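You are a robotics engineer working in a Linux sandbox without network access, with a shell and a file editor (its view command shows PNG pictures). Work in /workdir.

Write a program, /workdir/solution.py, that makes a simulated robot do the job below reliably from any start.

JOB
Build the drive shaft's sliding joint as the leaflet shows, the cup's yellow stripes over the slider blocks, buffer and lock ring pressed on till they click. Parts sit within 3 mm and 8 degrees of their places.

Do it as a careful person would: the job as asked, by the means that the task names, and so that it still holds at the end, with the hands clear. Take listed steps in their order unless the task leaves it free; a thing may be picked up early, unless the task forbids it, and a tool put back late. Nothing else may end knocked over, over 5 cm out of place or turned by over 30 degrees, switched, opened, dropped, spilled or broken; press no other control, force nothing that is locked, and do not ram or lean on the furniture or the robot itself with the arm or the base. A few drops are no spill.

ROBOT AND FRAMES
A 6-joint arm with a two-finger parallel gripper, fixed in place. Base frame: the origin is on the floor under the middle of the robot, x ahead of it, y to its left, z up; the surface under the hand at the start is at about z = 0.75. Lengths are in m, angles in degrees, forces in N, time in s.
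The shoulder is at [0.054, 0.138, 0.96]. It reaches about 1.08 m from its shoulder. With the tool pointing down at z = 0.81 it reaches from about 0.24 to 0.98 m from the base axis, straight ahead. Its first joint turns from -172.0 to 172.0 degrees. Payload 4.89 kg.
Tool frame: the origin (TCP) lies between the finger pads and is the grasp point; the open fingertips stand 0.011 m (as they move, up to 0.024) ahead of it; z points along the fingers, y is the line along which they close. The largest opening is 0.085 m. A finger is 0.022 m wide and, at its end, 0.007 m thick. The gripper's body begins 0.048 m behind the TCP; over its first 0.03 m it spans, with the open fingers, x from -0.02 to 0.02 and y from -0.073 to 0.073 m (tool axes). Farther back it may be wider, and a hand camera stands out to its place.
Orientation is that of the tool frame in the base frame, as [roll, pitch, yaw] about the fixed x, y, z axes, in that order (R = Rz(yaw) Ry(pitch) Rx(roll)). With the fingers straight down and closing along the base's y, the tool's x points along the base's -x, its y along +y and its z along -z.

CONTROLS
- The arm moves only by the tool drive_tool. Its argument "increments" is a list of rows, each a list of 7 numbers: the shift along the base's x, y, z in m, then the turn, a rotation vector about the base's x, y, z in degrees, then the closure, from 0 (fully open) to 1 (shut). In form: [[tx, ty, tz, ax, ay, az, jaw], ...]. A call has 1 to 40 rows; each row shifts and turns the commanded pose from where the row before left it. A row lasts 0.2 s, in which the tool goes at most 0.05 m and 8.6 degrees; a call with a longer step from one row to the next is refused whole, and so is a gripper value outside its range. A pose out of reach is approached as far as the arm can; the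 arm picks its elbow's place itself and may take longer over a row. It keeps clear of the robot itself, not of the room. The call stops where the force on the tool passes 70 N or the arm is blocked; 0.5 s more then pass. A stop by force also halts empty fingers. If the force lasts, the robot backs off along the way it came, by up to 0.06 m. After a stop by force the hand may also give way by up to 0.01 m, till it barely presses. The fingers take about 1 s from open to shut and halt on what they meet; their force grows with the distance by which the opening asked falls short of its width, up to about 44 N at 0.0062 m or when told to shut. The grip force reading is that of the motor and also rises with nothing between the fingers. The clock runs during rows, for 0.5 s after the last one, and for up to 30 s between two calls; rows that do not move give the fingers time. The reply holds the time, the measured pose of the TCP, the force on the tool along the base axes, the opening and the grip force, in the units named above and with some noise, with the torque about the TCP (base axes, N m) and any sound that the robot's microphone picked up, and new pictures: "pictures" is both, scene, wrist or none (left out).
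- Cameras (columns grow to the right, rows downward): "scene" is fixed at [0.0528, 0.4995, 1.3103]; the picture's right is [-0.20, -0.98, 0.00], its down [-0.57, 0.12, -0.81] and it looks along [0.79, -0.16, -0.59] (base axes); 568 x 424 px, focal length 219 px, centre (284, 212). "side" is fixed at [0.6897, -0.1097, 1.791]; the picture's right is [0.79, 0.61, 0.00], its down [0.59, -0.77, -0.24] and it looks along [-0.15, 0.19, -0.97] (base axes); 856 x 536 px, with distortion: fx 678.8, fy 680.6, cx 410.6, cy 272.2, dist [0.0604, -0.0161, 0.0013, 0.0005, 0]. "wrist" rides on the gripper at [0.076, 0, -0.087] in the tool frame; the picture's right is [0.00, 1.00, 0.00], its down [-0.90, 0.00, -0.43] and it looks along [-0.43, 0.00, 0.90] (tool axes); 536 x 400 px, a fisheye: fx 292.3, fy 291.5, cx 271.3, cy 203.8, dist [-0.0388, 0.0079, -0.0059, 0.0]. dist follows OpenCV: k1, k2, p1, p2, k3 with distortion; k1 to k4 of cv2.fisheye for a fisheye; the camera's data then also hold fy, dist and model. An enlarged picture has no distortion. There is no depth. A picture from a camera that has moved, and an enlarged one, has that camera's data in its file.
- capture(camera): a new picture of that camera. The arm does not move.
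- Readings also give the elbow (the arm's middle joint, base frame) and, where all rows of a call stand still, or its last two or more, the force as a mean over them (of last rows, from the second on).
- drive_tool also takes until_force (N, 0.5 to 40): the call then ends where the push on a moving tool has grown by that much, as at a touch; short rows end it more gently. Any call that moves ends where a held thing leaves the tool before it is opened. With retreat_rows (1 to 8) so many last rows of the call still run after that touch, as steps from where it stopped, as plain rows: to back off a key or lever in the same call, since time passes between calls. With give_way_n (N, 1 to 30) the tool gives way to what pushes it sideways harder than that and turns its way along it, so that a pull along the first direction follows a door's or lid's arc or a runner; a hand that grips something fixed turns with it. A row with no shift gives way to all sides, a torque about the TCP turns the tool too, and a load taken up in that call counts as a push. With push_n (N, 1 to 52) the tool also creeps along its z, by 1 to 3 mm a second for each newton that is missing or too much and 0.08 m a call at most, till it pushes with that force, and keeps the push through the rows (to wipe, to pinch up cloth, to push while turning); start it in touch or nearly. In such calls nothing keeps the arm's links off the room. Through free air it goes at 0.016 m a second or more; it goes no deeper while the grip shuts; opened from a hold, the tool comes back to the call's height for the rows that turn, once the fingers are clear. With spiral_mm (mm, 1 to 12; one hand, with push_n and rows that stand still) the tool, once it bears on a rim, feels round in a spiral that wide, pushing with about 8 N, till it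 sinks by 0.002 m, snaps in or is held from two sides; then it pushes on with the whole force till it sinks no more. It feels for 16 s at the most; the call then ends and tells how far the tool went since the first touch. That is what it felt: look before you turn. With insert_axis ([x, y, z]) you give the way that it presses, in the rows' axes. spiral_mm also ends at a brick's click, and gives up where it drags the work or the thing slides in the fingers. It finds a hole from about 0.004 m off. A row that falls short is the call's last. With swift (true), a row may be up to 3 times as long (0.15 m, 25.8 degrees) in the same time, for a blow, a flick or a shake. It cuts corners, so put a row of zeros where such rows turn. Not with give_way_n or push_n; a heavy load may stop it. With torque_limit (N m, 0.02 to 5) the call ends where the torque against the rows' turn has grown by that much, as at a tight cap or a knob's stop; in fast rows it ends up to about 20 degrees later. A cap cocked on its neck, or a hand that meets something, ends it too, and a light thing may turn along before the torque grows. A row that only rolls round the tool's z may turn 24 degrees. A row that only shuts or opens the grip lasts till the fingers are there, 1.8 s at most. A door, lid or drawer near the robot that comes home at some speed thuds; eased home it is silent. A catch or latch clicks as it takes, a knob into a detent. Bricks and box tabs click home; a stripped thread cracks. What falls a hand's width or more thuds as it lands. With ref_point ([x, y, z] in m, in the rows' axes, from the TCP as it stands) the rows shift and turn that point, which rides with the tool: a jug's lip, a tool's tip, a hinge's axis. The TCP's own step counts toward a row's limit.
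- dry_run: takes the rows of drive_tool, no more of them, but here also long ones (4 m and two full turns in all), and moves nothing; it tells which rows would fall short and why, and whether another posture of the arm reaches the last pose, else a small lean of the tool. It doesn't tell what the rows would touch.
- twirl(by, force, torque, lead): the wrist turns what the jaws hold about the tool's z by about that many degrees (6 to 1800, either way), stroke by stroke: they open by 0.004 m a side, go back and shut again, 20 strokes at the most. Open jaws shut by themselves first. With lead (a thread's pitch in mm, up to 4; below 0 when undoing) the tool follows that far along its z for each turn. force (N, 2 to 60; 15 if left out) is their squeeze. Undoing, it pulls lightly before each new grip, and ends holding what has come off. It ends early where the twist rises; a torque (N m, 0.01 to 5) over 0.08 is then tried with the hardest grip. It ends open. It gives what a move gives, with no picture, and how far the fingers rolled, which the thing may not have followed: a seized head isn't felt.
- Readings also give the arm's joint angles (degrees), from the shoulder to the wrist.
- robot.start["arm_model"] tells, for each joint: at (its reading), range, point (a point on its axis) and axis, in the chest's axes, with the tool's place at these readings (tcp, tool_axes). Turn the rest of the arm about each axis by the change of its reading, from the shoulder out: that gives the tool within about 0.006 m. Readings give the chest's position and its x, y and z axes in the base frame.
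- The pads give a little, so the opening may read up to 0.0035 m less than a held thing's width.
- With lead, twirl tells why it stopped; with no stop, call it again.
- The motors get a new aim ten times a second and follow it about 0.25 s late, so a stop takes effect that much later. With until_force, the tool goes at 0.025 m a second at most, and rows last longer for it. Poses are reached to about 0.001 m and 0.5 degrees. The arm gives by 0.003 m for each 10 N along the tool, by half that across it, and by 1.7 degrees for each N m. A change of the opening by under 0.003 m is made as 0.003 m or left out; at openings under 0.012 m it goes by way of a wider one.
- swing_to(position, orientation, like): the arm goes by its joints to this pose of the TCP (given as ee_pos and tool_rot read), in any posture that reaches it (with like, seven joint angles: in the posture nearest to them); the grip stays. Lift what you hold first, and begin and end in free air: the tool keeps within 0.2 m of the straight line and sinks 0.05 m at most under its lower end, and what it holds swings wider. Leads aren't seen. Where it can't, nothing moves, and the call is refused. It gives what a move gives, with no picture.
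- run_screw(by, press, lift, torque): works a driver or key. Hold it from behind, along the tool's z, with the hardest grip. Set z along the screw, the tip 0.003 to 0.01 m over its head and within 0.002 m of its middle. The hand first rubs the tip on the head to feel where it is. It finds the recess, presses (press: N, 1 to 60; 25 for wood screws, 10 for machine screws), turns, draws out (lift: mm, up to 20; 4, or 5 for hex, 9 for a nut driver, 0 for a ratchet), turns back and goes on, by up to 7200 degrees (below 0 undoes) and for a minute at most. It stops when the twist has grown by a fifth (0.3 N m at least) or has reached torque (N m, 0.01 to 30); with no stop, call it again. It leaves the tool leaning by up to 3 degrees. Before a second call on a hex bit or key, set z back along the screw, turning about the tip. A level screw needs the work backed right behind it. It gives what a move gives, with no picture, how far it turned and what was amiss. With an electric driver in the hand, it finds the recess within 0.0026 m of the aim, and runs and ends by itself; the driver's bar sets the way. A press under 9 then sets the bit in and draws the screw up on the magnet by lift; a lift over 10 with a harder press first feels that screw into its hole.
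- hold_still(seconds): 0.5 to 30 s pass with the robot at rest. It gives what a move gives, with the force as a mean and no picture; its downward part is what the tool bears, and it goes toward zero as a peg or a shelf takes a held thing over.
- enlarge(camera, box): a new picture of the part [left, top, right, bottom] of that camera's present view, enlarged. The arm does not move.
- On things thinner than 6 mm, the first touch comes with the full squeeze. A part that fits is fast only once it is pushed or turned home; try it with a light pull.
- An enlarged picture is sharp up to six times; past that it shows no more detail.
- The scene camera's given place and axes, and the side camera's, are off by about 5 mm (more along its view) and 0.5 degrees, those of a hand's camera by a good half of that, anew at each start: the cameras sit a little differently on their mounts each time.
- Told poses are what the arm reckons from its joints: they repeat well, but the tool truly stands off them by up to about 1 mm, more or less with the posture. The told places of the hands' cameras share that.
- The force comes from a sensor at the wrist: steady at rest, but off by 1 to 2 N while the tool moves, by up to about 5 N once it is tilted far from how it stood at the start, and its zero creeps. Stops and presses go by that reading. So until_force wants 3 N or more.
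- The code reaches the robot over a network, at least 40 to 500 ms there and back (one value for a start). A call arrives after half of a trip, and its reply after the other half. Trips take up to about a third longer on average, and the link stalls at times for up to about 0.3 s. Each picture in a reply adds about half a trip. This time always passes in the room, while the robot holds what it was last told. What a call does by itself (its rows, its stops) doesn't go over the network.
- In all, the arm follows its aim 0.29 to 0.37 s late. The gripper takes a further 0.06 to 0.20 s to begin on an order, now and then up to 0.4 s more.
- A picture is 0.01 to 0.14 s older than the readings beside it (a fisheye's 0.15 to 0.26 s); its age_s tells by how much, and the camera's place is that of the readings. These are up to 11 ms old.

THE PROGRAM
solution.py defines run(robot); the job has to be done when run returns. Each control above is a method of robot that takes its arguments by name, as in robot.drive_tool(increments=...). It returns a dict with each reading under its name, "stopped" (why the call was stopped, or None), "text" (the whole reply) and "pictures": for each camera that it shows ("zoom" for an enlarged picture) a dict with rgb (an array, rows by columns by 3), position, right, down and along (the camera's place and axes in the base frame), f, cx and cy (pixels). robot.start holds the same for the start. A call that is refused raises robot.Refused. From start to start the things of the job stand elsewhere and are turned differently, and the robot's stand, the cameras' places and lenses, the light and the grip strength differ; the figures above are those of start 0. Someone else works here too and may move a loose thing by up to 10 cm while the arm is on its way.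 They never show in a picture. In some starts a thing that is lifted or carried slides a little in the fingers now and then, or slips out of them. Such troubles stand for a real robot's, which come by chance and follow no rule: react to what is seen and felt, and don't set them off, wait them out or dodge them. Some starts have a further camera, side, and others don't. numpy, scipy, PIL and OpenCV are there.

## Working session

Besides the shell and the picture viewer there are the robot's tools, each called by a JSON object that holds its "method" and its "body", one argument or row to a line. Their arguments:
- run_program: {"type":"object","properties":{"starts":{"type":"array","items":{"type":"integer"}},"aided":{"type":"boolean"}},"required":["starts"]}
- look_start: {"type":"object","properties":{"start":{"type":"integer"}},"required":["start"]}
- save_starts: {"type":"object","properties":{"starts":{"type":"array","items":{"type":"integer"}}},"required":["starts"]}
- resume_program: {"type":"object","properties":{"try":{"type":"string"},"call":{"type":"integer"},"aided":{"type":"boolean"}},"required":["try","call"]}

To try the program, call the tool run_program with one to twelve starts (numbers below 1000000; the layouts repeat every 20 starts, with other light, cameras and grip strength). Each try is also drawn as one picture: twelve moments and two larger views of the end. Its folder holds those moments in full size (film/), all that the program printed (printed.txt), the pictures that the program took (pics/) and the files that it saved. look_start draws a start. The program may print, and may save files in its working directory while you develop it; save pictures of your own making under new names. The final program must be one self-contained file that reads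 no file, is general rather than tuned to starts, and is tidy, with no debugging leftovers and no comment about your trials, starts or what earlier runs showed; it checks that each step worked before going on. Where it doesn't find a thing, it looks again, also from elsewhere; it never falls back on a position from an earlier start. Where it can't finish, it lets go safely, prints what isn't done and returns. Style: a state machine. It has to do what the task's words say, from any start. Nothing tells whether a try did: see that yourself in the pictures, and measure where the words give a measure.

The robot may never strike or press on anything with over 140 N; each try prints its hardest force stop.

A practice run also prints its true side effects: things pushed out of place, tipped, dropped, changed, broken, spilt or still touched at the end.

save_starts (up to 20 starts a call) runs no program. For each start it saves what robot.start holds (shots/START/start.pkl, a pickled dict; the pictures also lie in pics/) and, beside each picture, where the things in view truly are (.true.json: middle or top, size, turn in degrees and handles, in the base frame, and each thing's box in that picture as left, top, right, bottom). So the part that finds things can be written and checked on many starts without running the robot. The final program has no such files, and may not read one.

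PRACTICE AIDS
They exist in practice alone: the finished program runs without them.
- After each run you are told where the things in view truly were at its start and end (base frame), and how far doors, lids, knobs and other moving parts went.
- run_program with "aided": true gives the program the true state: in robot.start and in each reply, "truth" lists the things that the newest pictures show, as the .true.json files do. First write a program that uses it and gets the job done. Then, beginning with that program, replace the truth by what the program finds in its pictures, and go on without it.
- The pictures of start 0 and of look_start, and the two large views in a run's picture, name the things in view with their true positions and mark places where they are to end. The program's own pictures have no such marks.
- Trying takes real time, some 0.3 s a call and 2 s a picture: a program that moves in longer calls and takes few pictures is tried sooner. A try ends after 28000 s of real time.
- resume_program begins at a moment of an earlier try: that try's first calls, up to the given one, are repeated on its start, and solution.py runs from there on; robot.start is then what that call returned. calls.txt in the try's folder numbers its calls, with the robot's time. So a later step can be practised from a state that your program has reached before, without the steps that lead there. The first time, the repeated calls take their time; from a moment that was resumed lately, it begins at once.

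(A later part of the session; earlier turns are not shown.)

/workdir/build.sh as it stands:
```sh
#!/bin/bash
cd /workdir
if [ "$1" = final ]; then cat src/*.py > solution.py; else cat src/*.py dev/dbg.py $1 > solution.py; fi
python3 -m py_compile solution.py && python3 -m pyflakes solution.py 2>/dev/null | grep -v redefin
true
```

```bash
cd /workdir && cat src/d_parts.py src/c_find.py
```

```text
# ---------------------------------------------------------------- the parts and the bench

TIP_CLEARANCE, FINGER_ROOM = 0.6 * MM, 10 * MM
HOLDER_RADIUS, HOLDER_HEIGHT = 26 * MM, 12.5 * MM
LEVELS = np.array([0, 10, 20, 35, 50, 65, 80, 100, 130, 160, 200, 240, 270]) * MM


class Grasp(Pose):
    """A tool pose on a part that is this wide there, and the hand's pitch at which it would be set down.

    A detour is a grasp that only serves to carry the part to where there is more room.
    """

    def __init__(self, p, axes, width, release_pitch, detour=False):
        super().__init__(p, axes)
        self.width, self.release_pitch, self.detour = width, release_pitch, detour


def plain_grasp(point, yaw, pitch, width, tips, detour=False):
    """The grasp above point with the fingertips' lowest corners at height tips."""
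    axes = hand_axes(yaw, pitch)
    along = np.clip(pitch / (27 * DEG) * PAD_HALF_WIDTH, -9 * MM, 9 * MM)
    height = tips + (PAD_HALF_WIDTH - abs(along)) * abs(math.sin(pitch))
    return Grasp([point[0], point[1], height] - axes @ [along, 0, tip_reach(width)], axes, width, pitch, detour)


def lying(angle):
    """Axes with z level, pointing along this heading, and y up."""
    return np.stack([level(angle + math.pi / 2), EZ, level(angle)], 1)


class Part:
    """A round part that stands on the bench as it will sit on the shaft. Sizes in millimetres.

    tips: how far above its foot the fingertips grip it. stand: the height of its holder, if any.
    falls: the tilts at which it may lie after a fall. waist: where along its axis it is then gripped.
    proof: the share of its edges that have to show in a picture; more where the assembly looks alike.
    """
    attitude = 0.0

    def __init__(self, name, shape, mark, width, tips, squeeze=10, stand=0, pitches=(0, 18, 32),
                 soft=False, falls=(14,), waist=0, proof=0.55, proof_on_shaft=0.0):
        self.name, self.shape, self.mark, self.soft = name, shape, mark, soft
        self.proof, self.proof_on_shaft = proof, max(proof, proof_on_shaft)
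        self.width, self.tips, self.squeeze = width * MM, tips * MM, squeeze * MM
        self.stand, self.waist = stand * MM, waist * MM
        self.pitches, self.falls = np.array(pitches) * DEG, np.array(falls) * DEG
        self.pose = self.last_place = self.holder = None
        self.fallen, self.inverted, self.steady = False, False, True

    @property
    def middle(self):
        return self.pose.out(self.shape.middle)

    @property
    def corners(self):
        return self.pose.out(self.shape.corners)

    @property
    def askew(self):
        """How far it is tilted from the attitude in which it is taken to be fitted."""
        return abs(angle_between(self.pose.R[:, 2], EZ) - self.attitude)

    def resting(self, place, floor, tilt):
        """Its poses with this tilt, its middle over place, on a floor at that height."""
        if math.sin(tilt) > 0.01:
            angles = np.arange(0, 180 if tilt == self.attitude else 360, 4)
        else:
            angles = [0] if isinstance(self.shape, Round) else np.arange(0, 90, 6)
        poses = []
        for angle in angles:
            axes = turn(EZ * angle * DEG) @ turn(EY * tilt)
            height = floor - (self.shape.corners @ axes[2]).min()
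            poses.append(Pose([*(place - axes @ self.shape.middle)[:2], height], axes))
        return poses

    def seen(self, view, pose):
        self.pose = pose

    def yaws(self):
        return np.arange(0, 360, 10) * DEG

    def grasps(self):
        """The grasps from which it can be fitted or, if it leans or has fallen over, put right."""
        axis = self.pose.R[:, 2]
        if self.askew > 50 * DEG:
            return self.righting_grasps([heading(-axis)] if self.askew < 120 * DEG else self.shape.sides)
        foot, yaws = Pose(self.pose.p), self.yaws()
        if self.askew > 6 * DEG:
            foot, yaws = Pose(foot.p, align(EZ, axis)), heading(axis) + np.array([0, math.pi])
        grasps = [plain_grasp((0, 0), yaw, pitch, self.width, self.tips) for pitch in self.pitches for yaw in yaws]
        return [Grasp(foot.out(grasp.p), foot.R @ grasp.R, self.width, grasp.release_pitch) for grasp in grasps]

    def righting_grasps(self, undersides):
        """Grasps after which a swing of the hand brings the side that has this heading down.

        The fingers go as deep as they can while they stay off the bench before and after the swing.
        """
        swing = min(self.askew, 90 * DEG)
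        waist, grasps = self.pose.out(EZ * self.waist), []
        pitches = np.array([30 * DEG, 30 * DEG - swing])
        for underside in undersides:
            downs = np.array([-EZ, level(underside) * math.sin(swing) - EZ * math.cos(swing)])
            rooms = ((self.corners - waist) @ downs.T).max(0) - TIP_CLEARANCE
            for yaw, (first, second) in [(underside, pitches), (underside + math.pi, pitches[::-1])]:
                sines, cosines = np.sin([first, second]), np.cos([first, second])
                depths = np.minimum(12 * MM * cosines, rooms - PAD_HALF_WIDTH * np.abs(sines))
                along, deep = np.linalg.solve(np.stack([sines, cosines], 1), depths)
                axes = hand_axes(yaw, first)
                place = waist + axes @ [along, 0, deep - tip_reach(self.width)]
                grasps.append(Grasp(place, axes, self.width, second))
        return grasps

    def toppling_grasps(self):
        """Grasps after which a swing of the hand tips a flat part so far that it comes down on its other face."""
        foot = self.pose.p
        grasps = [plain_grasp(foot, yaw, 32 * DEG, self.width, foot[2] + self.tips) for yaw in self.yaws()]
        return [Grasp(grasp.p, grasp.R, self.width, -74 * DEG, detour=True) for grasp in grasps]

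    def detours(self):
        """Grasps from any side on which the fingers find a hold, its ends included."""
        axis, waist = self.pose.R[:, 2], self.pose.out(EZ * self.waist)
        length = self.shape.top - self.shape.bottom
        if abs(axis[2]) > 0.99:
            holds = [(waist, heading(self.pose.R[:, 0]) + angle, self.width) for angle in self.shape.sides]
        else:
            holds = [(waist, heading(axis) + angle, self.width) for angle in (0, math.pi)]
        if abs(axis[2]) < 0.1 and length + FINGER_ROOM < FULL_OPENING:
            holds += [(self.middle, heading(axis) + angle, length) for angle in (-math.pi / 2, math.pi / 2)]
        tips = max(self.corners[:, 2].min() + TIP_CLEARANCE, waist[2] - 8 * MM)
        return [plain_grasp(point, yaw, pitch * DEG, width, tips, detour=True)
                for point, yaw, width in holds for pitch in (0, 18, 32)]

    def centred(self, tool, axes):
        """Its pose in the tool frame, with these axes, once the fingers have shut and centred it."""
        held = tool.inverse() @ Pose(self.pose.p, axes)
        held.p[1] -= held.out(self.shape.middle)[1]
        return held

    def in_fingers(self, tool):
        return self.centred(tool, turn(EZ * hand_yaw(tool.R)))

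    def gripped_shape(self, opening):
        return Oval(self.shape, min(1.0, opening / self.width)) if self.soft else self.shape


class Cup(Part):
    """The cup; its x axis runs through the yellow stripes."""

    @staticmethod
    def stripe(view, pose):
        """The angle about the cup's axis at which a stripe shows, or None."""
        angles = np.arange(0, 360, 0.5) * DEG
        normals = np.stack([np.cos(angles), np.sin(angles), 0 * angles], 1)
        points = normals[:, None] * CUP.radius + np.linspace(20, 38, 8)[:, None] * MM * EZ
        facing = (unit(pose.into(view.camera.p) - points) * normals[:, None]).sum(2) > 0.08
        red, green, blue = np.moveaxis(view.sample(view.rgb, view.project(pose.out(points))) + 1.0, -1, 0)
        yellow = (np.minimum(red, 1.2 * green) - blue) / (red + green + blue + 30) > 0.17
        striped = (yellow & facing).mean(1) > 0.6
        return np.angle(np.exp(2j * angles[striped]).sum()) / 2 if striped.sum() > 14 else None

    def seen(self, view, pose):
        angle = self.stripe(view, pose)
        if angle is None:
            angle = heading(pose.into(view.camera.p)) + math.pi / 2
        self.pose = pose @ Pose(R=turn(EZ * angle))

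    def yaws(self):
        return heading(self.pose.R[:, 0]) + (np.arange(-20, 21, 10) + [[0], [180]]).ravel() * DEG

    def in_fingers(self, tool):
        return self.centred(tool, self.pose.R)


class Lying(Part):
    """A part that is gripped with its axis level, sticking out ahead of the fingers' middle."""
    attitude = math.pi / 2

    def __init__(self, *details, ahead, **more):
        super().__init__(*details, **more)
        self.ahead = ahead * MM

    def grasps(self):
        if self.askew > 50 * DEG:
            return self.righting_grasps(heading(self.pose.R[:, 0]) + self.shape.sides)
        grasps = []
        for way in (self.pose.R[:, 2], -self.pose.R[:, 2]):
            end = self.pose.p - way * max(0.0, self.ahead - 8 * MM)
            tips = end[2] - self.width / 2 + self.tips
            grasps.append(plain_grasp(self.pose.p - way * self.ahead, heading(way), 0, self.width, tips))
        return grasps

    def in_fingers(self, tool):
        return self.centred(tool, tool.R @ TOOL_DOWN.T @ lying(0))


@functools.lru_cache(maxsize=32)
def hand_points(opening):
    """Points on the outside of the fingers, the gripper and the camera, in the tool frame."""
    tip, half, points = tip_reach(opening), opening / 2, []
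    for z, x, y in [(tip, 11, half), (tip, 11, half + 7 * MM), (tip - 12 * MM, 11, half + 9 * MM),
                    (tip - 20 * MM, 14, half + 16 * MM), (tip - 40 * MM, 20, half + 26 * MM),
                    (tip - 55 * MM, 20, min(half + 48 * MM, 73 * MM))]:
        points += [[along, side * y, z] for along in np.linspace(-x, x, 5) * MM for side in (-1, 1)]
    for z, radius, x in [(-70, 26, 76), (-95, 30, 76), *((z, 46, 0) for z in range(-78, -230, -25))]:
        points += [(radius * level(angle) + [x, 0, z]) * MM for angle in np.arange(0, 360, 20) * DEG]
    return np.array(points)


class Bench:
    """A map of how high things stand on the bench."""
    cell, reach = 3 * MM, 0.66

    def __init__(self, fixture, parts):
        self.fixture, self.parts, self.table = fixture, parts, fixture.p[2]
        self.corner = fixture.p[:2] - self.reach
        steps = np.arange(0, 2 * self.reach, self.cell)
        self.grid = np.dstack([*np.meshgrid(*(self.corner[:, None] + steps)), np.full((len(steps),) * 2, self.table)])
        self.others = np.zeros(self.grid.shape[:2], np.float32)
        self.from_edge = np.ones_like(self.others)

    def carve(self, overviews):
        """A place is free from the height at which some picture shows bare bench behind it."""
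        def shown(material, points):
            return np.max([o.read(material, o.view.project(points)) for o in overviews], 0) > 0.6

        self.others[:] = 0
        taken = shown("seen", self.grid)
        for low, high in zip(LEVELS, LEVELS[1:]):
            taken[taken] = ~shown("bench", self.grid[taken] + EZ * low)
            self.others[taken] = high
        local = np.abs(self.fixture.into(self.grid))
        self.others[(local[..., :2] < PLATE.half + 8 * MM).all(2)] = 0
        self.others[(local[..., :2] < PLATE.half).all(2)] = 13 * MM
        self.others[(local[..., :2] < [40 * MM, 34 * MM]).all(2)] = 42 * MM

        bare = cv2.morphologyEx(shown("bench", self.grid).astype(np.uint8), cv2.MORPH_OPEN, np.ones((9, 9)))
        top = max(cv2.findContours(bare, cv2.RETR_EXTERNAL, cv2.CHAIN_APPROX_SIMPLE)[0], key=cv2.contourArea)
        self.from_edge = self.room(cv2.fillConvexPoly(0 * bare, cv2.convexHull(top), 1))
        self.others[(self.from_edge == 0) & (self.distance(np.zeros(2)) > 0.5)] = 0.5

    def room(self, free):
        """How far it is from each cell to the nearest that is not free."""
        return cv2.distanceTransform(free.astype(np.uint8), cv2.DIST_L2, 5) * self.cell

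    def distance(self, point):
        return np.linalg.norm(self.grid[..., :2] - point[:2], axis=2)

    def at(self, values, points):
        cells = np.clip(np.round((points[..., :2] - self.corner) / self.cell), 0, len(values) - 1).astype(int)
        return values[cells[..., 1], cells[..., 0]]

    def account_for(self, part):
        """Takes a part that has been recognised, and its holder, out of the other things."""
        reach = 0.6 * part.shape.span + 6 * MM
        if not part.fallen and part.corners[:, 2].min() > self.table + 6 * MM:
            part.holder, reach = part.middle, 40 * MM
        self.others[(self.distance(part.middle) < reach) & (self.distance(self.fixture.p) > 60 * MM)] = 0

    def heights(self, without=None):
        """The map with all known things on it, but for one part and the holder that it lies in."""
        heights = np.maximum(self.others, self.relief(self.fixture.out(SHAFT.corners)))
        for part in self.parts:
            if part.holder is not None and (part is not without or part.fallen):
                heights = np.maximum(heights, HOLDER_HEIGHT * (self.distance(part.holder) < HOLDER_RADIUS))
            if part.pose is not None and part is not without:
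                heights = np.maximum(heights, self.relief(part.corners))
        return heights.astype(np.float32)

    def relief(self, corners):
        """The map of one thing, as a stack of slices."""
        heights = np.zeros_like(self.others)
        cells = np.round((corners[:, :2] - self.corner) / self.cell).astype(np.int32)
        slices = np.linspace(corners[:, 2].min(), corners[:, 2].max(), 8)
        for low, high in zip(slices, slices[1:]):
            cv2.fillConvexPoly(heights, cv2.convexHull(cells[corners[:, 2] >= low]), high - self.table)
        return heights

    def widen(self, heights, margin):
        size = 2 * round(margin / self.cell) + 1
        wide = cv2.dilate(heights, cv2.getStructuringElement(cv2.MORPH_ELLIPSE, (size, size)))
        return wide + margin * (wide > 0)

    def depths(self, heights, points):
        """How far each point reaches down into the things on the map."""
        return self.table + self.at(heights, points) - points[:, 2]

    def clash(self, heights, points):
        return float(np.clip(self.depths(heights, points), 0, 20 * MM).sum())

    def bare_around(self, part, place, radius):
        return not self.heights(without=part)[self.distance(place) < radius].any()

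    def free_spots(self, near, radius, shunned):
        """Places with the bench bare for this radius, away from its edge and tall things, the nearest first."""
        heights = self.heights()
        free = (self.room(heights == 0) > radius) & (self.room(heights < 30 * MM) > 90 * MM) & (self.from_edge > 0.16)
        for place in shunned:
            free &= self.distance(place) > 50 * MM
        spots = self.grid[::8, ::8][free[::8, ::8]]
        return spots[np.argsort(np.linalg.norm((spots - near)[:, :2], axis=1))]

# ---------------------------------------------------------------- finding things by colour

def ramp(value, low, high):
    return np.clip((value - low) / (high - low), 0, 1)


def tint(rgb, usable):
    """Redness, blueness and brightness of each pixel, as logarithms, against the bench near it."""
    red, green, blue = np.moveaxis(np.log(cv2.GaussianBlur(rgb.astype(np.float32), (0, 0), 0.7) + 4), -1, 0)
    colour = np.dstack([red - green, blue - green, (red + green + blue) / 3])
    greenish = usable & (colour[..., 0] < -0.02) & (colour[..., 1] < -0.05) & (colour[..., 2] > 3.8)
    usual = np.median(colour[greenish if greenish.any() else usable], 0)
    bench = usual
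    for tolerance in (0.09, 0.06, 0.05):
        off = (colour - bench) / [tolerance, 1.3 * tolerance, 7 * tolerance]
        weight = (usable & (np.linalg.norm(off, axis=2) < 1)).astype(np.float32)[..., None]
        sums = cv2.GaussianBlur(np.dstack([colour * weight, weight]), (0, 0), 14)
        bench = (sums[..., :3] + 1e-3 * usual) / (sums[..., 3:] + 1e-3)
    return np.moveaxis(colour - bench, -1, 0).astype(np.float32)


def colour_maps(rgb, usable):
    """How much each pixel looks like each material, from 0 to 1."""
    red, blue, light = tint(rgb, usable)
    dark = ramp(-light, 0.6, 0.9)
    thing = np.maximum(ramp(np.hypot(red, 0.7 * blue), 0.05, 0.11), dark)
    ripple = np.abs(light - cv2.GaussianBlur(light, (0, 0), 2.0))
    maps = {
        "seen": 1.0,
        "bench": 1 - thing,
        "red": ramp(red, 0.3, 0.45) * ramp(blue, -0.15, -0.02),
        "orange": ramp(red, 0.35, 0.5) * ramp(-blue, -0.1, 0.0),
        "brass": np.maximum(ramp(red - blue, 0.15, 0.4), 0.6 * thing) * ramp(-red, -0.6, -0.45),
        "blue": ramp(blue - red, 0.08, 0.2) * ramp(blue, 0.1, 0.2),
        "black": dark * ramp(-red, -0.6, -0.4),
        "steel": ramp(red, 0.05, 0.11) * ramp(blue - red, -0.3, -0.17) * ramp(light, -0.7, -0.45),
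        "thin": cv2.dilate(ramp(ripple, 0.02, 0.08), np.ones((2, 2))),
    }
    return {name: (values * usable).astype(np.float32) for name, values in maps.items()}


class Mark:
    """A patch of one material that gives a thing away: a disc, a ring or a bar.

    Sizes are in millimetres; the material has to end within gap of the patch.
    """

    def __init__(self, material, height, width, hole=0, length=0, gap=4):
        self.material, self.height, self.width = material, height * MM, width * MM
        self.hole, self.length, self.gap = hole * MM, length * MM, gap * MM

    def stencils(self, cell):
        """For each heading: the patch, its surroundings and the bench farther out."""
        count = int((math.hypot(self.width, self.length) / 2 + 26 * MM) / cell)
        y, x = np.mgrid[-count:count + 1, -count:count + 1] * cell
        for angle in np.arange(0, 180, 15 if self.length else 180) * DEG:
            if self.length:
                along = np.abs(x * math.cos(angle) + y * math.sin(angle)) - self.length / 2
                across = np.abs(y * math.cos(angle) - x * math.sin(angle)) - self.width / 2
                beyond = np.maximum(along, across)
            else:
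                beyond = np.hypot(x, y) - self.width / 2
                if self.hole:
                    beyond = np.maximum(beyond, self.hole / 2 - np.hypot(x, y))
            zones = beyond <= 0, np.abs(beyond - self.gap - 2.5 * MM) < 2.5 * MM, np.abs(beyond - 22 * MM) < 3 * MM
            yield angle, [(zone / zone.sum()).astype(np.float32) for zone in zones]


class Overview:
    """A whole picture of the bench, in which things are spotted by their marks."""
    cell = 2 * MM

    def __init__(self, view):
        self.view = view
        rows, columns = np.mgrid[:view.size[1], :view.size[0]]
        usable = np.ones(rows.shape, bool)
        if view.tool:
            corners = [[PAD_HALF_WIDTH, side * FULL_OPENING / 2, tip_reach(FULL_OPENING)] for side in (-1, 1)]
            (left, top), (right, _) = view.project(view.tool.out(corners))
            between = (columns > left + 14) & (columns < right - 14) & (rows < 0.9 * view.size[1])
            lit = np.hypot(columns - view.centre[0], rows - view.centre[1]) < 280
            usable = lit & (between | (rows < top - 8))
        self.maps = colour_maps(view.rgb, usable)

    def read(self, material, pixels):
        columns, rows = np.moveaxis(np.clip(pixels, 0, self.view.size - 1).astype(int), -1, 0)
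        return self.maps[material][rows, columns] * self.view.shows(pixels, 1)

    def spot(self, mark, table, centre, reach, count=4):
        """The likeliest places of the mark within reach of centre: (score, place, heading)."""
        steps = np.arange(-reach, reach, self.cell)
        grid = np.dstack([*np.meshgrid(centre[0] + steps, centre[1] + steps),
                          np.full((len(steps),) * 2, table + mark.height)])
        pixels = self.view.project(grid)
        image, bench = self.read(mark.material, pixels), self.read("bench", pixels)
        scores, angles = [], []
        for angle, (patch, around, far) in mark.stencils(self.cell):
            scores.append(cv2.filter2D(image, -1, patch) * (1 - cv2.filter2D(image, -1, around)) ** 2
                          * cv2.filter2D(bench, -1, far))
            angles.append(angle)
        score, best = np.max(scores, 0), np.argmax(scores, 0)
        found = []
        while len(found) < count and score.max() > 0.08:
            row, column = np.unravel_index(score.argmax(), score.shape)
            found.append((float(score.max()), grid[row, column], angles[best[row, column]]))
            cv2.circle(score, (int(column), int(row)), int(max(16 * MM, 0.6 * mark.width) / self.cell), 0, -1)
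        return found
```

```bash
cd /workdir && cat dev/lg.sh dev/res.sh; ls runs | tail -5; ls runs/043*/ | head -30; W=170 dev/lg.sh 43_72 | sed -n 1,5p; wc -l runs/043*/log.txt; cat dev/dbg.py
```

```text
#!/bin/bash
# lg.sh run_start [from] [to] : short log; with from/to also the drive calls. run_start like 23_4
d=/workdir/runs/$(printf %03d ${1%_*})_start${1#*_}
if [ -n "$2" ]; then awk -F'[][]' -v a=$2 -v b=${3:-9999} '$2>=a && $2<=b' $d/log.txt | sed 's/the force on the tool changed by as much.*/FORCE/; s/  */ /g' | cut -c1-${W:-175}
else grep -v '  \. ' $d/log.txt | grep -v 'STATE locate' | sed 's/  */ /g' | cut -c1-${W:-175}; fi
#!/bin/bash
# res.sh 25_10 CALL [extra.py] : dev build that resumes the saved job state of that call
cd /workdir
d=runs/$(printf %03d ${1%_*})_start${1#*_}
f=$(ls -tr $d/s$(printf %03d $2)_*.st | ${PICK:-tail -1})
(echo; echo "CALL0=$2"; echo "SAVED='$(base64 -w0 $f)'"; [ -n "$3" ] && cat $3) > /tmp/res_extra.py
./build.sh /tmp/res_extra.py; echo resume $d call $2 $f
039_start66
040_start62
041_start72
042_start72
043_start72
calls.txt
film
film.png
log.txt
o001_ring_exam.jpg
o001_ring_exam.pkl
o002_ring_exam.jpg
o002_ring_exam.pkl
o003_ring_exam.jpg
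o003_ring_exam.pkl
o004_ring_exam.jpg
o004_ring_exam.pkl
o005_ring_exam.jpg
o005_ring_exam.pkl
o006_ring_exam.jpg
o006_ring_exam.pkl
o007_ring_exam.jpg
o007_ring_exam.pkl
o008_ring_exam.jpg
o008_ring_exam.pkl
o009_ring_exam.jpg
o009_ring_exam.pkl
o010_ring_exam.jpg
o010_ring_exam.pkl
o011_ring_exam.jpg
o011_ring_exam.pkl
o012_ring_exam.jpg
o012_ring_exam.pkl
o013_ring_exam.jpg
o013_ring_exam.pkl
[671] fit o001_ring_exam q 0.37 p [745.6 -40.5 751.9] moved [1.6 0.1 0. ] rot [ 0. -0. 0.] err [1.6, -1.5, -5.1] yaw 68 tilt 158
[671] fit o002_ring_exam q 0.97 p [744.5 -39.5 755.3] moved [1. 1.9 0.6] rot [ 9.4 2.9 -78.2] err [0.5, -0.5, -1.7] yaw 68 tilt 158
[671] fit o003_ring_exam q 0.92 p [743.6 -39.4 757.7] moved [ 0.6 2. -0.6] rot [ -7.7 -1.1 -99.7] err [-0.4, -0.4, 0.7] yaw 68 tilt 158
[671] fit o004_ring_exam q 0.45 p [744.5 -39.5 755.9] moved [ 0.5 1.1 -0. ] rot [ 0. -0. 0.] err [0.5, -0.5, -1.1] yaw 68 tilt 158
[671] fit o005_ring_exam q 0.93 p [743.5 -39.4 758.1] moved [-0.1 2. -0.6] rot [ 8. 5.8 -84.7] err [-0.5, -0.4, 1.1] yaw 68 tilt 158
354 runs/043_start72/log.txt

# ---- development tail
import pickle as _pk, time as _time, traceback as _tb
np.set_printoptions(precision=1,suppress=True,linewidth=220)
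_L=open('log.txt','w'); _N=[0]; _J=[None]; _CALLS=[0]; _T=[None]
def log(*a):
    print('[%d]'%_CALLS[0],*a,file=_L,flush=True)
def overlay(view,items,name):
    im=view.rgb.copy()
    for shape,pose,screens in items:
        e=visible_edges(view,shape,pose,screens)
        for u in view.project(pose.out(e[:,0]))-0.5: cv2.circle(im,(int(u[0]*16),int(u[1]*16)),16,(255,0,255),-1,cv2.LINE_AA,4)
    _N[0]+=1; fn='o%03d_%s'%(_N[0],name)
    cv2.imwrite(fn+'.jpg',im[...,::-1],[1,85]); return fn
def shape_name(s):
    s=getattr(s,'shape',s)
    return next((k for k,v in globals().items() if v is s),'x').lower()
def near_truth(name,p):
    c=[t for t in (_T[0] or []) if name in t['name'].split()[-1]]
    if not c: return ''
    t=min(c,key=lambda t:np.linalg.norm(np.array(t['centre'])-p))
    return 'err %s yaw %d tilt %d'%(np.round((p-np.array(t['centre']))*1000,1).tolist(),t['yaw'],t['tilt'])
_fit_pose=fit_pose
def fit_pose(views,shape,guesses,spread,axes=np.eye(3),search=0.0,screens=()):
    import sys
    pose,q=_fit_pose(views,shape,guesses,spread,axes,search,screens)
    who=sys._getframe(1).f_code.co_name; n=shape_name(shape)
    fn=overlay(views[0],[(shape,pose,screens)],n+'_'+who[:4])
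    v=views[0]
    _pk.dump(dict(jpg=cv2.imencode('.jpg',v.rgb,[1,95])[1],view={k:((x.p,x.R) if isinstance(x,Pose) else x) for k,x in v.__dict__.items() if k not in('rgb','tone','edge_maps')},pose=(pose.p,pose.R),q=q,truth=_T[0],opening=_J[0].arm.opening),open(fn+'.pkl','wb'))
    log(' fit',fn,'q %.2f'%q,'p',pose.out(shape.middle)*1000,'moved',(pose.p-guesses[0].p)@axes*1000,'rot',turn_vector(pose.R@guesses[0].R.T)@axes/DEG,near_truth(n,pose.out(shape.middle)))
    return pose,q
class Counted:
    def __init__(s,r): s._r=r
    def __getattr__(s,k):
        f=getattr(s._r,k)
        if not callable(f) or k=='Refused': return f
        def g(*a,**kw):
            import sys
            _CALLS[0]+=1
            r=f(*a,**kw)
            if 'truth' in r: _T[0]=r['truth']
            if k in('drive_tool','hold_still'):
                fr=sys._getframe(1); names=[]
                while fr and fr.f_code.co_name not in('run','w') and len(names)<5: names.append(fr.f_code.co_name); fr=fr.f_back
                extra=[l for l in r['text'].split('\n') if l.split(':')[0] not in('time_s','ee_pos','tool_rot','ft_force','torque','gripper_width','gripper_force','joint angles','elbow','chest position','chest axes','mean force',"joints allow a turn about the tool's z of")]
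                j=_J[0]; p=np.array(r['ee_pos']); p=j.fixture.into(p) if j and j.fixture is not None else p
                log('  .','<'.join(n for n in names if n!='drive'),p*1000,r['tool_rot'],'F',np.array(r.get('mean force',r['ft_force'])),'w%.1f g%.0f'%(r['gripper_width']*1000,r['gripper_force']),('!! '+' | '.join(extra)[:110]) if extra else '')
            return r
        return g
def _plain(o):
    d={}
    for k,v in o.__dict__.items():
        if isinstance(v,Pose): d[k]=('P',v.p,v.R)
        elif v is None or isinstance(v,(int,float,bool,np.ndarray,np.floating,np.integer,np.bool_)): d[k]=('V',v)
    return d
def _unplain(o,d,only=None):
    for k,v in d.items():
        if (only is None or k in only): setattr(o,k,Pose(v[1],v[2]) if v[0]=='P' else v[1])
def _save(j,name):
    import zlib
    b=j.bench
    d=dict(rp=j.grasp and j.grasp.release_pitch,gw=j.grasp and j.grasp.width,gd=j.grasp and j.grasp.detour,state=name,job=_plain(j),parts=[_plain(p) for p in j.parts],todo=[j.parts.index(p) for p in j.todo],mount=j.eye.mount,arm=_plain(j.arm),
           bench=b and {k:v for k,v in _plain(b).items() if k!='grid'})
    open('s%03d_%s.st'%(_CALLS[0],name),'wb').write(zlib.compress(_pk.dumps(d)))
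def resumed(robot):
    import zlib,base64
    r=robot.capture(camera='wrist'); robot.start['pictures']=r['pictures']
    j=_J[0]=Job(Counted(robot))
    if 'SAVED' not in globals(): return j,None
    d=_pk.loads(zlib.decompress(base64.b64decode(SAVED)))
    _unplain(j,d['job']); j.grasp=j.grasp and Grasp(j.grasp.p,j.grasp.R,d.get('gw') or j.parts[d['todo'][0]].width,d['rp'],d.get('gd',False)); _unplain(j.arm,d['arm'],('aim','jaw','pivot','side_offset','hand_length','wrist_length','stretch')); j.eye.mount=d['mount']
    for p,x in zip(j.parts,d['parts']): _unplain(p,x,('pose','fallen','holder','steady','last_place','inverted'))
    j.todo=[j.parts[k] for k in d['todo']]
    for p in j.parts:
        if p not in j.todo: p.pose=j.home_of(p)
    if d['bench']: j.bench=Bench(j.fixture,j.parts); _unplain(j.bench,d['bench'])
    _CALLS[0]=CALL0+1
    return j,getattr(j,d['state'])
def _wrap(name):
    f=getattr(Job,name)
    def w(self):
        _save(self,name)
        log('STATE',name,self.todo[0].name if self.todo else '','t%d'%self.arm.reply['time_s'],'cpu%d'%_time.process_time())
        try: return f(self)
        except Exception as e:
            log('TROUBLE',type(e).__name__,e)
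            if not isinstance(e,(Setback,Impasse)): log(_tb.format_exc())
            raise
        finally:
            if name=='calibrate': log('F',self.fixture.p*1000,'%.2f'%(self.yaw()/DEG),'mount',self.eye.mount*1000)
            if name=='take_stock' and self.bench is not None: cv2.imwrite('map.png',np.clip(np.sqrt(self.bench.heights()/.27)*255,0,255).astype(np.uint8))
            if name in('check','hang_block','line_up','seat_cup') and _T[0] and self.fixture is not None:
                log('TRUTH',[(t['name'].split()[-1],np.round(self.fixture.into(t['centre'])*1000).astype(int).tolist(),t['yaw'],t['tilt']) for t in _T[0] if np.linalg.norm(self.fixture.into(t['centre'])[:2])<.04])
    setattr(Job,name,w)
for _n in STATES if 'STATES' in globals() else 'find_fixture calibrate take_stock locate approach pick set_down seat_part press_home insert_pin ready_pin hang_block close_up line_up seat_cup check recover look_at_shaft look_for_perch carry_on take_off give_up finish'.split():
    if hasattr(Job,_n): _wrap(_n)
_mb=Job.measure_blocks
def _mb2(self):
    p,r=_mb(self); log('NOTE blocks',p[1]*1000,p[-1]*1000,'rolls %.1f %.1f'%(r[1]/DEG,r[-1]/DEG),'line %.1f'%(heading(p[1]-p[-1])/DEG)); return p,r
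Job.measure_blocks=_mb2
def run(robot):
    if 'SAVED' in globals():
        j,state=resumed(robot); j.run(state)
    else:
        j=_J[0]=Job(Counted(robot)); j.run(j.find_fixture)
_pf=Job.pin_fills_block
def _pf2(j):
    z=j.eye.zoom; keep=[]
    j.eye.zoom=lambda *a: (keep.append(z(*a)),keep[0])[1]
    r=_pf(j); del j.eye.zoom
    v=keep[0]; c=j.carried(); im=v.rgb.copy()
    patch = np.array([[[x, y, 0] for x in np.linspace(-1, 1, 7)] for y in np.linspace(-0.5, 0.5, 5)]) * MM
    cols=[]
    for x,y in ((0,1),(0,-2.5),(-5.5,-5.5),(5.5,-5.5)):
        u=v.project(c.out(patch+[x*MM,y*MM,BLOCK.bottom])); k=v.sample(v.rgb,u).mean((0,1))+2; cols.append('%s %.2f'%(k.astype(int).tolist(),k[2]/k[1]))
        cv2.polylines(im,[u[[0,0,-1,-1],[0,-1,-1,0]].astype(np.int32)],True,(255,0,255))
    _N[0]+=1; cv2.imwrite('z%03d_fill.jpg'%_N[0],im[...,::-1],[1,90])
    log('NOTE fill',r,*cols,[np.round(j.fixture.into(t['centre'])[1]*1000) for t in (_T[0] or []) if 'pin' in t['name']])
    return r
Job.pin_fills_block=_pf2
```

```bash
cd /workdir && W=200 dev/lg.sh 43_72 705 735 | grep -v ' fit ' | head -50; echo ......; W=210 dev/lg.sh 43_72 752 900 | grep -v ' fit ' | awk 'NR<12 || /STATE|TROUBLE|!!/' | uniq -f 6 | head -70
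```

```text
[705] . rest<advance<lower<seat_part [ -0.3 -0.4 204.1] [-179.9, 0.2, 179.9] F [ 0.1 -0.8 0.4] w27.7 g33 
[706] . feel<advance<lower<seat_part [ -0.3 -0.5 191.2] [180.0, 0.2, 179.9] F [-0.2 -0.2 4.3] w27.7 g33 
[707] . shift<advance<lower<seat_part [ -0.3 -0.5 191.2] [180.0, 0.2, 179.9] F [-0.1 -0.4 4.2] w27.7 g33 
[708] . shift<advance<lower<seat_part [ -0.4 -0.5 191.2] [180.0, 0.3, 179.9] F [-1.2 -0.5 11.1] w27.7 g34 
[709] . shift<unload<let_go<seat_part [ -0.3 -0.5 191.2] [180.0, 0.3, 179.9] F [-0.1 -0.5 5.1] w27.7 g34 
[710] . grip<let_go<seat_part [ -0.4 -0.5 191.2] [-179.9, 0.2, 179.9] F [ 0.5 -0.6 0.6] w37.0 g0 
[711] . shift<back_off<let_go<seat_part [ -0.3 -0.5 209.7] [-179.9, 0.2, 179.9] F [ 0.3 -0.8 -0.1] w37.0 g0 
[711] STATE press_home lock ring t1350 cpu8
[712] . follow<travel<press_home [ 0.2 -0.9 215.1] [180.0, 0.1, -117.4] F [ 0.4 -0.7 0.2] w37.0 g0 
[713] . grip<press_home [ 0.2 -0.9 215.1] [180.0, 0.1, -117.4] F [ 0.3 -0.7 0.2] w18.8 g0 
[714] . follow<move<place<press_home [ 0.3 -1. 204.7] [180.0, 0.1, -117.4] F [ 0.5 -0.4 0.5] w18.8 g0 
[715] . rest<advance<lower<press_home [ 0.3 -1. 204.7] [180.0, 0.1, -117.4] F [ 0.5 -0.4 0.5] w18.8 g0 
[716] . feel<advance<lower<press_home [ 0.7 -0.9 195.5] [180.0, 0.1, -117.4] F [ 0.9 -0.5 0.7] w18.8 g0 !! stopped in row 6: FORCE
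[717] . shift<advance<lower<press_home [ 0.7 -0.9 195.4] [180.0, 0.1, -117.4] F [ 0.6 -0.7 2.6] w18.8 g0 
[718] . shift<advance<lower<press_home [ 0.7 -0.9 195.4] [-179.9, 0.2, -117.4] F [-0.5 -0.6 8.9] w18.8 g0 
[719] . shift<advance<lower<press_home [ 0.8 -1. 195.3] [-179.9, 0.2, -117.4] F [-1.4 -0.5 14.9] w18.8 g0 
[720] . shift<advance<lower<press_home [ 0.8 -1. 195.3] [-179.9, 0.2, -117.4] F [-2.5 -0.3 21. ] w19.1 g2 
[721] . shift<advance<lower<press_home [ 0.5 -1. 195.3] [-179.7, 0.4, -117.4] F [ 0.3 0.4 27.2] w19.1 g2 
[722] . shift<advance<lower<press_home [ 0.6 -0.9 195.3] [-179.7, 0.3, -117.4] F [-1.3 -1.4 31.1] w19.1 g2 
[723] . shift<advance<lower<press_home [ 0.6 -1. 195.2] [-179.6, 0.4, -117.4] F [-0.3 0.6 37. ] w19.1 g2 
[724] . shift<advance<lower<press_home [ 0.4 -1.2 195.6] [-179.9, 0.3, -117.4] F [-2.9 1. 45.4] w16.8 g2 !! stops so far: 1, the hardest at 83 N | stopped in row 5: the force on the tool passed its li
[725] . shift<advance<lower<press_home [ 0.2 -0.7 195.5] [-179.3, 0.2, -117.4] F [-0.9 -0.6 11.2] w16.8 g1 !! stops so far: 1, the hardest at 83 N
[726] . shift<advance<lower<press_home [ 0.2 -0.7 195.5] [-179.2, 0.2, -117.4] F [-1.8 -0.3 17.2] w16.8 g1 !! stops so far: 1, the hardest at 83 N
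[727] . shift<advance<lower<press_home [ 0.2 -0.7 195.5] [-179.2, 0.2, -117.4] F [-2.8 -0.1 23.1] w16.8 g1 !! stops so far: 1, the hardest at 83 N
[728] . shift<advance<lower<press_home [ 0.1 -0.8 195.4] [-179.0, 0.3, -117.4] F [-0.2 0.5 28.7] w16.8 g1 !! stops so far: 1, the hardest at 83 N
[729] . shift<advance<lower<press_home [ 0.1 -0.8 195.4] [-178.9, 0.3, -117.4] F [-1.4 0.8 34.7] w16.8 g1 !! stops so far: 1, the hardest at 83 N
[730] . shift<advance<lower<press_home [ 0.1 -0.8 195.4] [-178.9, 0.3, -117.4] F [-2.1 0.9 40.7] w17.2 g2 !! stops so far: 1, the hardest at 83 N
[731] . shift<advance<lower<press_home [ -0.3 -0.6 195.3] [-178.6, 0.3, -117.4] F [-1.8 0.1 46.3] w17.5 g3 !! stops so far: 1, the hardest at 83 N
[732] . shift<advance<lower<press_home [ -0.4 -0.5 195.3] [-178.6, 0.4, -117.4] F [-2.6 0.2 52.3] w17.5 g4 !! stops so far: 1, the hardest at 83 N
[733] . shift<advance<lower<press_home [ -0.6 -0.1 195.2] [-178.4, 0.3, -117.4] F [-1.1 -1. 53.8] w18.5 g6 !! stops so far: 1, the hardest at 83 N
[734] . shift<unload<press_home [ -1.6 -0.4 195.4] [-178.7, 0.5, -117.4] F [ 5.6 -0.9 17. ] w17.2 g3 !! stops so far: 1, the hardest at 83 N
[735] . shift<press_home [ -4.2 0.6 213. ] [-179.3, 0.2, -117.4] F [ 0.5 -0.5 0.1] w19.5 g0 !! stops so far: 1, the hardest at 83 N
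[735] STATE take_off lock ring t1393 cpu8
......
[752] . follow<travel<overlook<locate [-155.6 -11.1 333.5] [-179.6, 0.4, -179.7] F [ 0.3 -0.7 0.1] w85.1 g0 !! stops so far: 1, the hardest at 83 N
[754] . follow<travel<search<locate [-180.5 -12.3 232.5] [-179.6, 0.4, -177.8] F [ 0.3 -0.6 0.6] w85.1 g0 !! stops so far: 1, the hardest at 83 N
[755] STATE approach lock ring t1436 cpu10
[756] . follow<travel<hover<approach [-138.3 -8.7 87. ] [-179.4, 32.1, 150.4] F [ 0.4 -0.6 0.9] w37.6 g0 !! stops so far: 1, the hardest at 83 N
[757] STATE pick lock ring t1441 cpu10
[758] . follow<move<place<pick [-138.3 -8.7 87. ] [-179.4, 32.1, 150.4] F [ 0.2 -0.6 0.9] w37.6 g0 !! stops so far: 1, the hardest at 83 N
[759] . shift<place<pick [-136.6 -9.8 86.9] [-179.4, 32.1, 150.4] F [ 0.7 -0.6 1.5] w37.6 g0 !! stops so far: 1, the hardest at 83 N
[760] . shift<place<pick [-138.2 -10.2 86.7] [-179.4, 32.1, 150.4] F [ 0.7 -0.6 1.3] w37.6 g0 !! stops so far: 1, the hardest at 83 N
[761] . shift<place<pick [-137.3 -8.6 86.8] [-179.4, 32.1, 150.4] F [ 0.8 -0.4 1.3] w37.6 g0 !! stops so far: 1, the hardest at 83 N
[762] . feel<pick [-137.2 -10.5 45.8] [-179.4, 32.1, 150.4] F [ 0.4 -0.6 1.2] w37.6 g0 !! stops so far: 1, the hardest at 83 N
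[764] . feel<pick [-137.2 -9. 25.9] [-179.4, 32.1, 150.4] F [ 0.3 -1. 1.1] w37.6 g0 !! stops so far: 1, the hardest at 83 N
[766] . grip<pick [-137.1 -9. 26.1] [-179.4, 32.1, 150.4] F [ 0.4 -0.7 1.4] w27.7 g34 !! stops so far: 1, the hardest at 83 N
[766] STATE set_down lock ring t1455 cpu11
[767] . follow<travel<set_down [-200.1 -47.9 54. ] [179.3, -70.5, 34.9] F [3.8 0.6 3. ] w27.7 g34 !! out of reach, approached as far as the arm can: row 29 (row 29: the arm would meet the robot's body; short by
[768] . rest<advance<set_down [-200.2 -47.8 54.1] [179.4, -70.4, 34.9] F [3.8 0.6 3.1] w27.7 g34 !! stops so far: 1, the hardest at 83 N
[769] . feel<advance<set_down [-200.2 -47.8 52.9] [179.4, -70.4, 34.9] F [3.8 0.6 2.9] w27.7 g34 !! stops so far: 1, the hardest at 83 N
[770] . shift<advance<set_down [-200.2 -47.8 52.9] [179.4, -70.4, 34.9] F [3.6 0.5 3.1] w27.7 g34 !! stops so far: 1, the hardest at 83 N
[771] . feel<advance<set_down [-200.2 -47.8 52.9] [179.4, -70.4, 34.9] F [3.8 0. 3.1] w27.7 g34 !! stops so far: 1, the hardest at 83 N
[772] . shift<advance<set_down [-200.2 -47.8 52.9] [179.4, -70.4, 34.9] F [3.6 0.5 3.1] w27.7 g34 !! stops so far: 1, the hardest at 83 N
[773] . feel<advance<set_down [-200.2 -47.8 52.9] [179.4, -70.4, 34.9] F [3.6 0.4 3.1] w27.7 g34 !! stops so far: 1, the hardest at 83 N
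[774] . shift<advance<set_down [-200.2 -47.8 52.9] [179.4, -70.4, 34.9] F [3.6 0.5 3.1] w27.7 g34 !! stops so far: 1, the hardest at 83 N
[775] . feel<advance<set_down [-200.2 -47.8 52.9] [179.4, -70.4, 34.9] F [3.6 0.3 3.3] w27.7 g34 !! stops so far: 1, the hardest at 83 N
[776] . shift<advance<set_down [-200.2 -47.8 52.9] [179.4, -70.4, 34.9] F [3.6 0.4 3.1] w27.7 g34 !! stops so far: 1, the hardest at 83 N
[777] . feel<advance<set_down [-200.2 -47.8 52.9] [179.4, -70.4, 34.9] F [3.8 0.5 3. ] w27.7 g34 !! stops so far: 1, the hardest at 83 N
[778] . shift<advance<set_down [-200.2 -47.8 52.9] [179.4, -70.4, 34.9] F [3.6 0.5 3.1] w27.7 g34 !! stops so far: 1, the hardest at 83 N
[779] . feel<advance<set_down [-200.2 -47.8 52.9] [179.4, -70.4, 34.9] F [3.3 0.8 3.5] w27.7 g34 !! stops so far: 1, the hardest at 83 N
[780] . shift<advance<set_down [-200.2 -47.8 52.9] [179.4, -70.4, 34.9] F [3.6 0.5 3.2] w27.7 g34 !! stops so far: 1, the hardest at 83 N
[781] . feel<advance<set_down [-200.2 -47.8 52.9] [179.4, -70.4, 34.9] F [3.8 0.8 3.1] w27.7 g34 !! stops so far: 1, the hardest at 83 N
[782] . shift<advance<set_down [-200.2 -47.8 52.9] [179.4, -70.4, 34.9] F [3.6 0.5 3.2] w27.7 g34 !! stops so far: 1, the hardest at 83 N
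[783] . feel<advance<set_down [-200.2 -47.8 52.9] [179.4, -70.4, 34.9] F [3.5 0.2 3.1] w27.7 g34 !! stops so far: 1, the hardest at 83 N
[784] . shift<advance<set_down [-200.2 -47.8 52.9] [179.4, -70.4, 34.9] F [3.6 0.5 3.2] w27.7 g34 !! stops so far: 1, the hardest at 83 N
[785] . feel<advance<set_down [-200.2 -47.8 52.9] [179.4, -70.4, 34.9] F [3.5 0.3 3.2] w27.7 g34 !! stops so far: 1, the hardest at 83 N
[786] . shift<advance<set_down [-200.2 -47.8 52.9] [179.4, -70.4, 34.9] F [3.5 0.5 3.1] w27.7 g34 !! stops so far: 1, the hardest at 83 N
[787] . feel<advance<set_down [-200.2 -47.8 52.9] [179.4, -70.4, 34.9] F [3.9 0.3 3.2] w27.7 g34 !! stops so far: 1, the hardest at 83 N
[788] . shift<advance<set_down [-200.2 -47.8 52.9] [179.4, -70.4, 34.9] F [3.6 0.4 3.1] w27.7 g34 !! stops so far: 1, the hardest at 83 N
[789] . feel<advance<set_down [-200.2 -47.8 52.9] [179.4, -70.4, 34.9] F [3.9 0.2 3.1] w27.7 g34 !! stops so far: 1, the hardest at 83 N
[790] . shift<advance<set_down [-200.2 -47.8 52.9] [179.4, -70.4, 34.9] F [3.6 0.4 3.2] w27.7 g35 !! stops so far: 1, the hardest at 83 N
[791] . feel<advance<set_down [-200.2 -47.8 52.9] [179.4, -70.4, 34.9] F [3.4 0.5 3.2] w27.7 g34 !! stops so far: 1, the hardest at 83 N
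[792] . shift<advance<set_down [-200.2 -47.8 52.9] [179.4, -70.4, 34.9] F [3.6 0.5 3.2] w27.7 g34 !! stops so far: 1, the hardest at 83 N
[793] . feel<advance<set_down [-200.2 -47.8 52.9] [179.4, -70.4, 34.9] F [3.5 0.7 3.3] w27.7 g34 !! stops so far: 1, the hardest at 83 N
[794] . shift<advance<set_down [-200.2 -47.8 52.9] [179.4, -70.4, 34.9] F [3.6 0.5 3.2] w27.7 g35 !! stops so far: 1, the hardest at 83 N
[795] . feel<advance<set_down [-200.2 -47.8 52.9] [179.4, -70.4, 34.9] F [3.6 0.5 3.1] w27.7 g34 !! stops so far: 1, the hardest at 83 N
[796] . shift<advance<set_down [-200.2 -47.8 52.9] [179.4, -70.4, 34.9] F [3.6 0.4 3.2] w27.7 g34 !! stops so far: 1, the hardest at 83 N
[797] . feel<advance<set_down [-200.2 -47.8 52.9] [179.4, -70.4, 34.9] F [3.7 0.4 3.2] w27.7 g34 !! stops so far: 1, the hardest at 83 N
[798] . shift<advance<set_down [-200.2 -47.8 52.9] [179.4, -70.4, 34.9] F [3.6 0.4 3.2] w27.7 g34 !! stops so far: 1, the hardest at 83 N
[799] . feel<advance<set_down [-200.2 -47.8 52.9] [179.4, -70.4, 34.9] F [3.5 0.2 3.2] w27.7 g33 !! stops so far: 1, the hardest at 83 N
[800] . shift<advance<set_down [-200.2 -47.8 52.9] [179.4, -70.4, 34.9] F [3.6 0.4 3.2] w27.7 g34 !! stops so far: 1, the hardest at 83 N
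[801] . feel<advance<set_down [-200.2 -47.8 52.9] [179.4, -70.4, 34.9] F [3.8 0.4 3.1] w27.7 g33 !! stops so far: 1, the hardest at 83 N
[802] . shift<advance<set_down [-200.2 -47.8 52.9] [179.4, -70.4, 34.9] F [3.5 0.4 3.2] w27.7 g34 !! stops so far: 1, the hardest at 83 N
[803] . feel<advance<set_down [-200.2 -47.8 52.9] [179.4, -70.4, 34.9] F [3.3 0.6 3.2] w27.7 g33 !! stops so far: 1, the hardest at 83 N
[804] . shift<advance<set_down [-200.2 -47.8 52.9] [179.4, -70.4, 34.9] F [3.5 0.4 3.1] w27.7 g34 !! stops so far: 1, the hardest at 83 N
[805] . feel<advance<set_down [-200.2 -47.8 52.9] [179.4, -70.4, 34.9] F [3.4 0.3 2.9] w27.7 g34 !! stops so far: 1, the hardest at 83 N
[806] . shift<advance<set_down [-200.2 -47.8 52.9] [179.4, -70.4, 34.9] F [3.5 0.4 3.1] w27.7 g33 !! stops so far: 1, the hardest at 83 N
[807] . feel<advance<set_down [-200.2 -47.8 52.9] [179.4, -70.4, 34.9] F [3.5 0.5 3.4] w27.7 g34 !! stops so far: 1, the hardest at 83 N
[808] . shift<advance<set_down [-200.2 -47.8 52.9] [179.4, -70.4, 34.9] F [3.5 0.4 3.1] w27.7 g34 !! stops so far: 1, the hardest at 83 N
[809] . feel<advance<set_down [-200.2 -47.8 52.9] [179.4, -70.4, 34.9] F [3.7 0.2 3.2] w27.7 g34 !! stops so far: 1, the hardest at 83 N
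[810] . shift<advance<set_down [-200.2 -47.8 52.9] [179.4, -70.4, 34.9] F [3.5 0.4 3.1] w27.7 g34 !! stops so far: 1, the hardest at 83 N
[811] . feel<advance<set_down [-200.2 -47.8 52.9] [179.4, -70.4, 34.9] F [3.5 0.8 3.6] w27.7 g34 !! stops so far: 1, the hardest at 83 N
[812] . shift<advance<set_down [-200.2 -47.8 52.9] [179.4, -70.4, 34.9] F [3.6 0.4 3.1] w27.7 g34 !! stops so far: 1, the hardest at 83 N
[813] . feel<advance<set_down [-200.2 -47.8 52.9] [179.4, -70.4, 34.9] F [4. 0.7 3.4] w27.7 g34 !! stops so far: 1, the hardest at 83 N
[814] . shift<advance<set_down [-200.2 -47.8 52.9] [179.4, -70.4, 34.9] F [3.6 0.5 3.1] w27.7 g34 !! stops so far: 1, the hardest at 83 N
[815] . feel<advance<set_down [-200.2 -47.8 52.9] [179.4, -70.4, 34.9] F [3.3 0.7 2.9] w27.7 g34 !! stops so far: 1, the hardest at 83 N
[816] . shift<advance<set_down [-200.2 -47.8 52.9] [179.4, -70.4, 34.9] F [3.5 0.5 3.1] w27.7 g34 !! stops so far: 1, the hardest at 83 N
[817] . feel<advance<set_down [-200.2 -47.8 52.9] [179.4, -70.4, 34.9] F [3.8 0.2 3.1] w27.7 g34 !! stops so far: 1, the hardest at 83 N
[818] . shift<advance<set_down [-200.2 -47.8 52.9] [179.4, -70.4, 34.9] F [3.5 0.5 3.1] w27.7 g34 !! stops so far: 1, the hardest at 83 N
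[819] . feel<advance<set_down [-200.2 -47.8 52.9] [179.4, -70.4, 34.9] F [3.5 0.8 3.2] w27.7 g33 !! stops so far: 1, the hardest at 83 N
[820] . shift<advance<set_down [-200.2 -47.8 52.9] [179.4, -70.4, 34.9] F [3.5 0.5 3.1] w27.7 g34 !! stops so far: 1, the hardest at 83 N
[821] . feel<advance<set_down [-200.2 -47.8 52.9] [179.4, -70.4, 34.9] F [3.6 0.9 3. ] w27.7 g34 !! stops so far: 1, the hardest at 83 N
[822] . shift<advance<set_down [-200.2 -47.8 52.9] [179.4, -70.4, 34.9] F [3.5 0.5 3.2] w27.7 g34 !! stops so far: 1, the hardest at 83 N
[823] . feel<advance<set_down [-200.2 -47.8 52.9] [179.4, -70.4, 34.9] F [3.6 0.5 3.3] w27.7 g34 !! stops so far: 1, the hardest at 83 N
```

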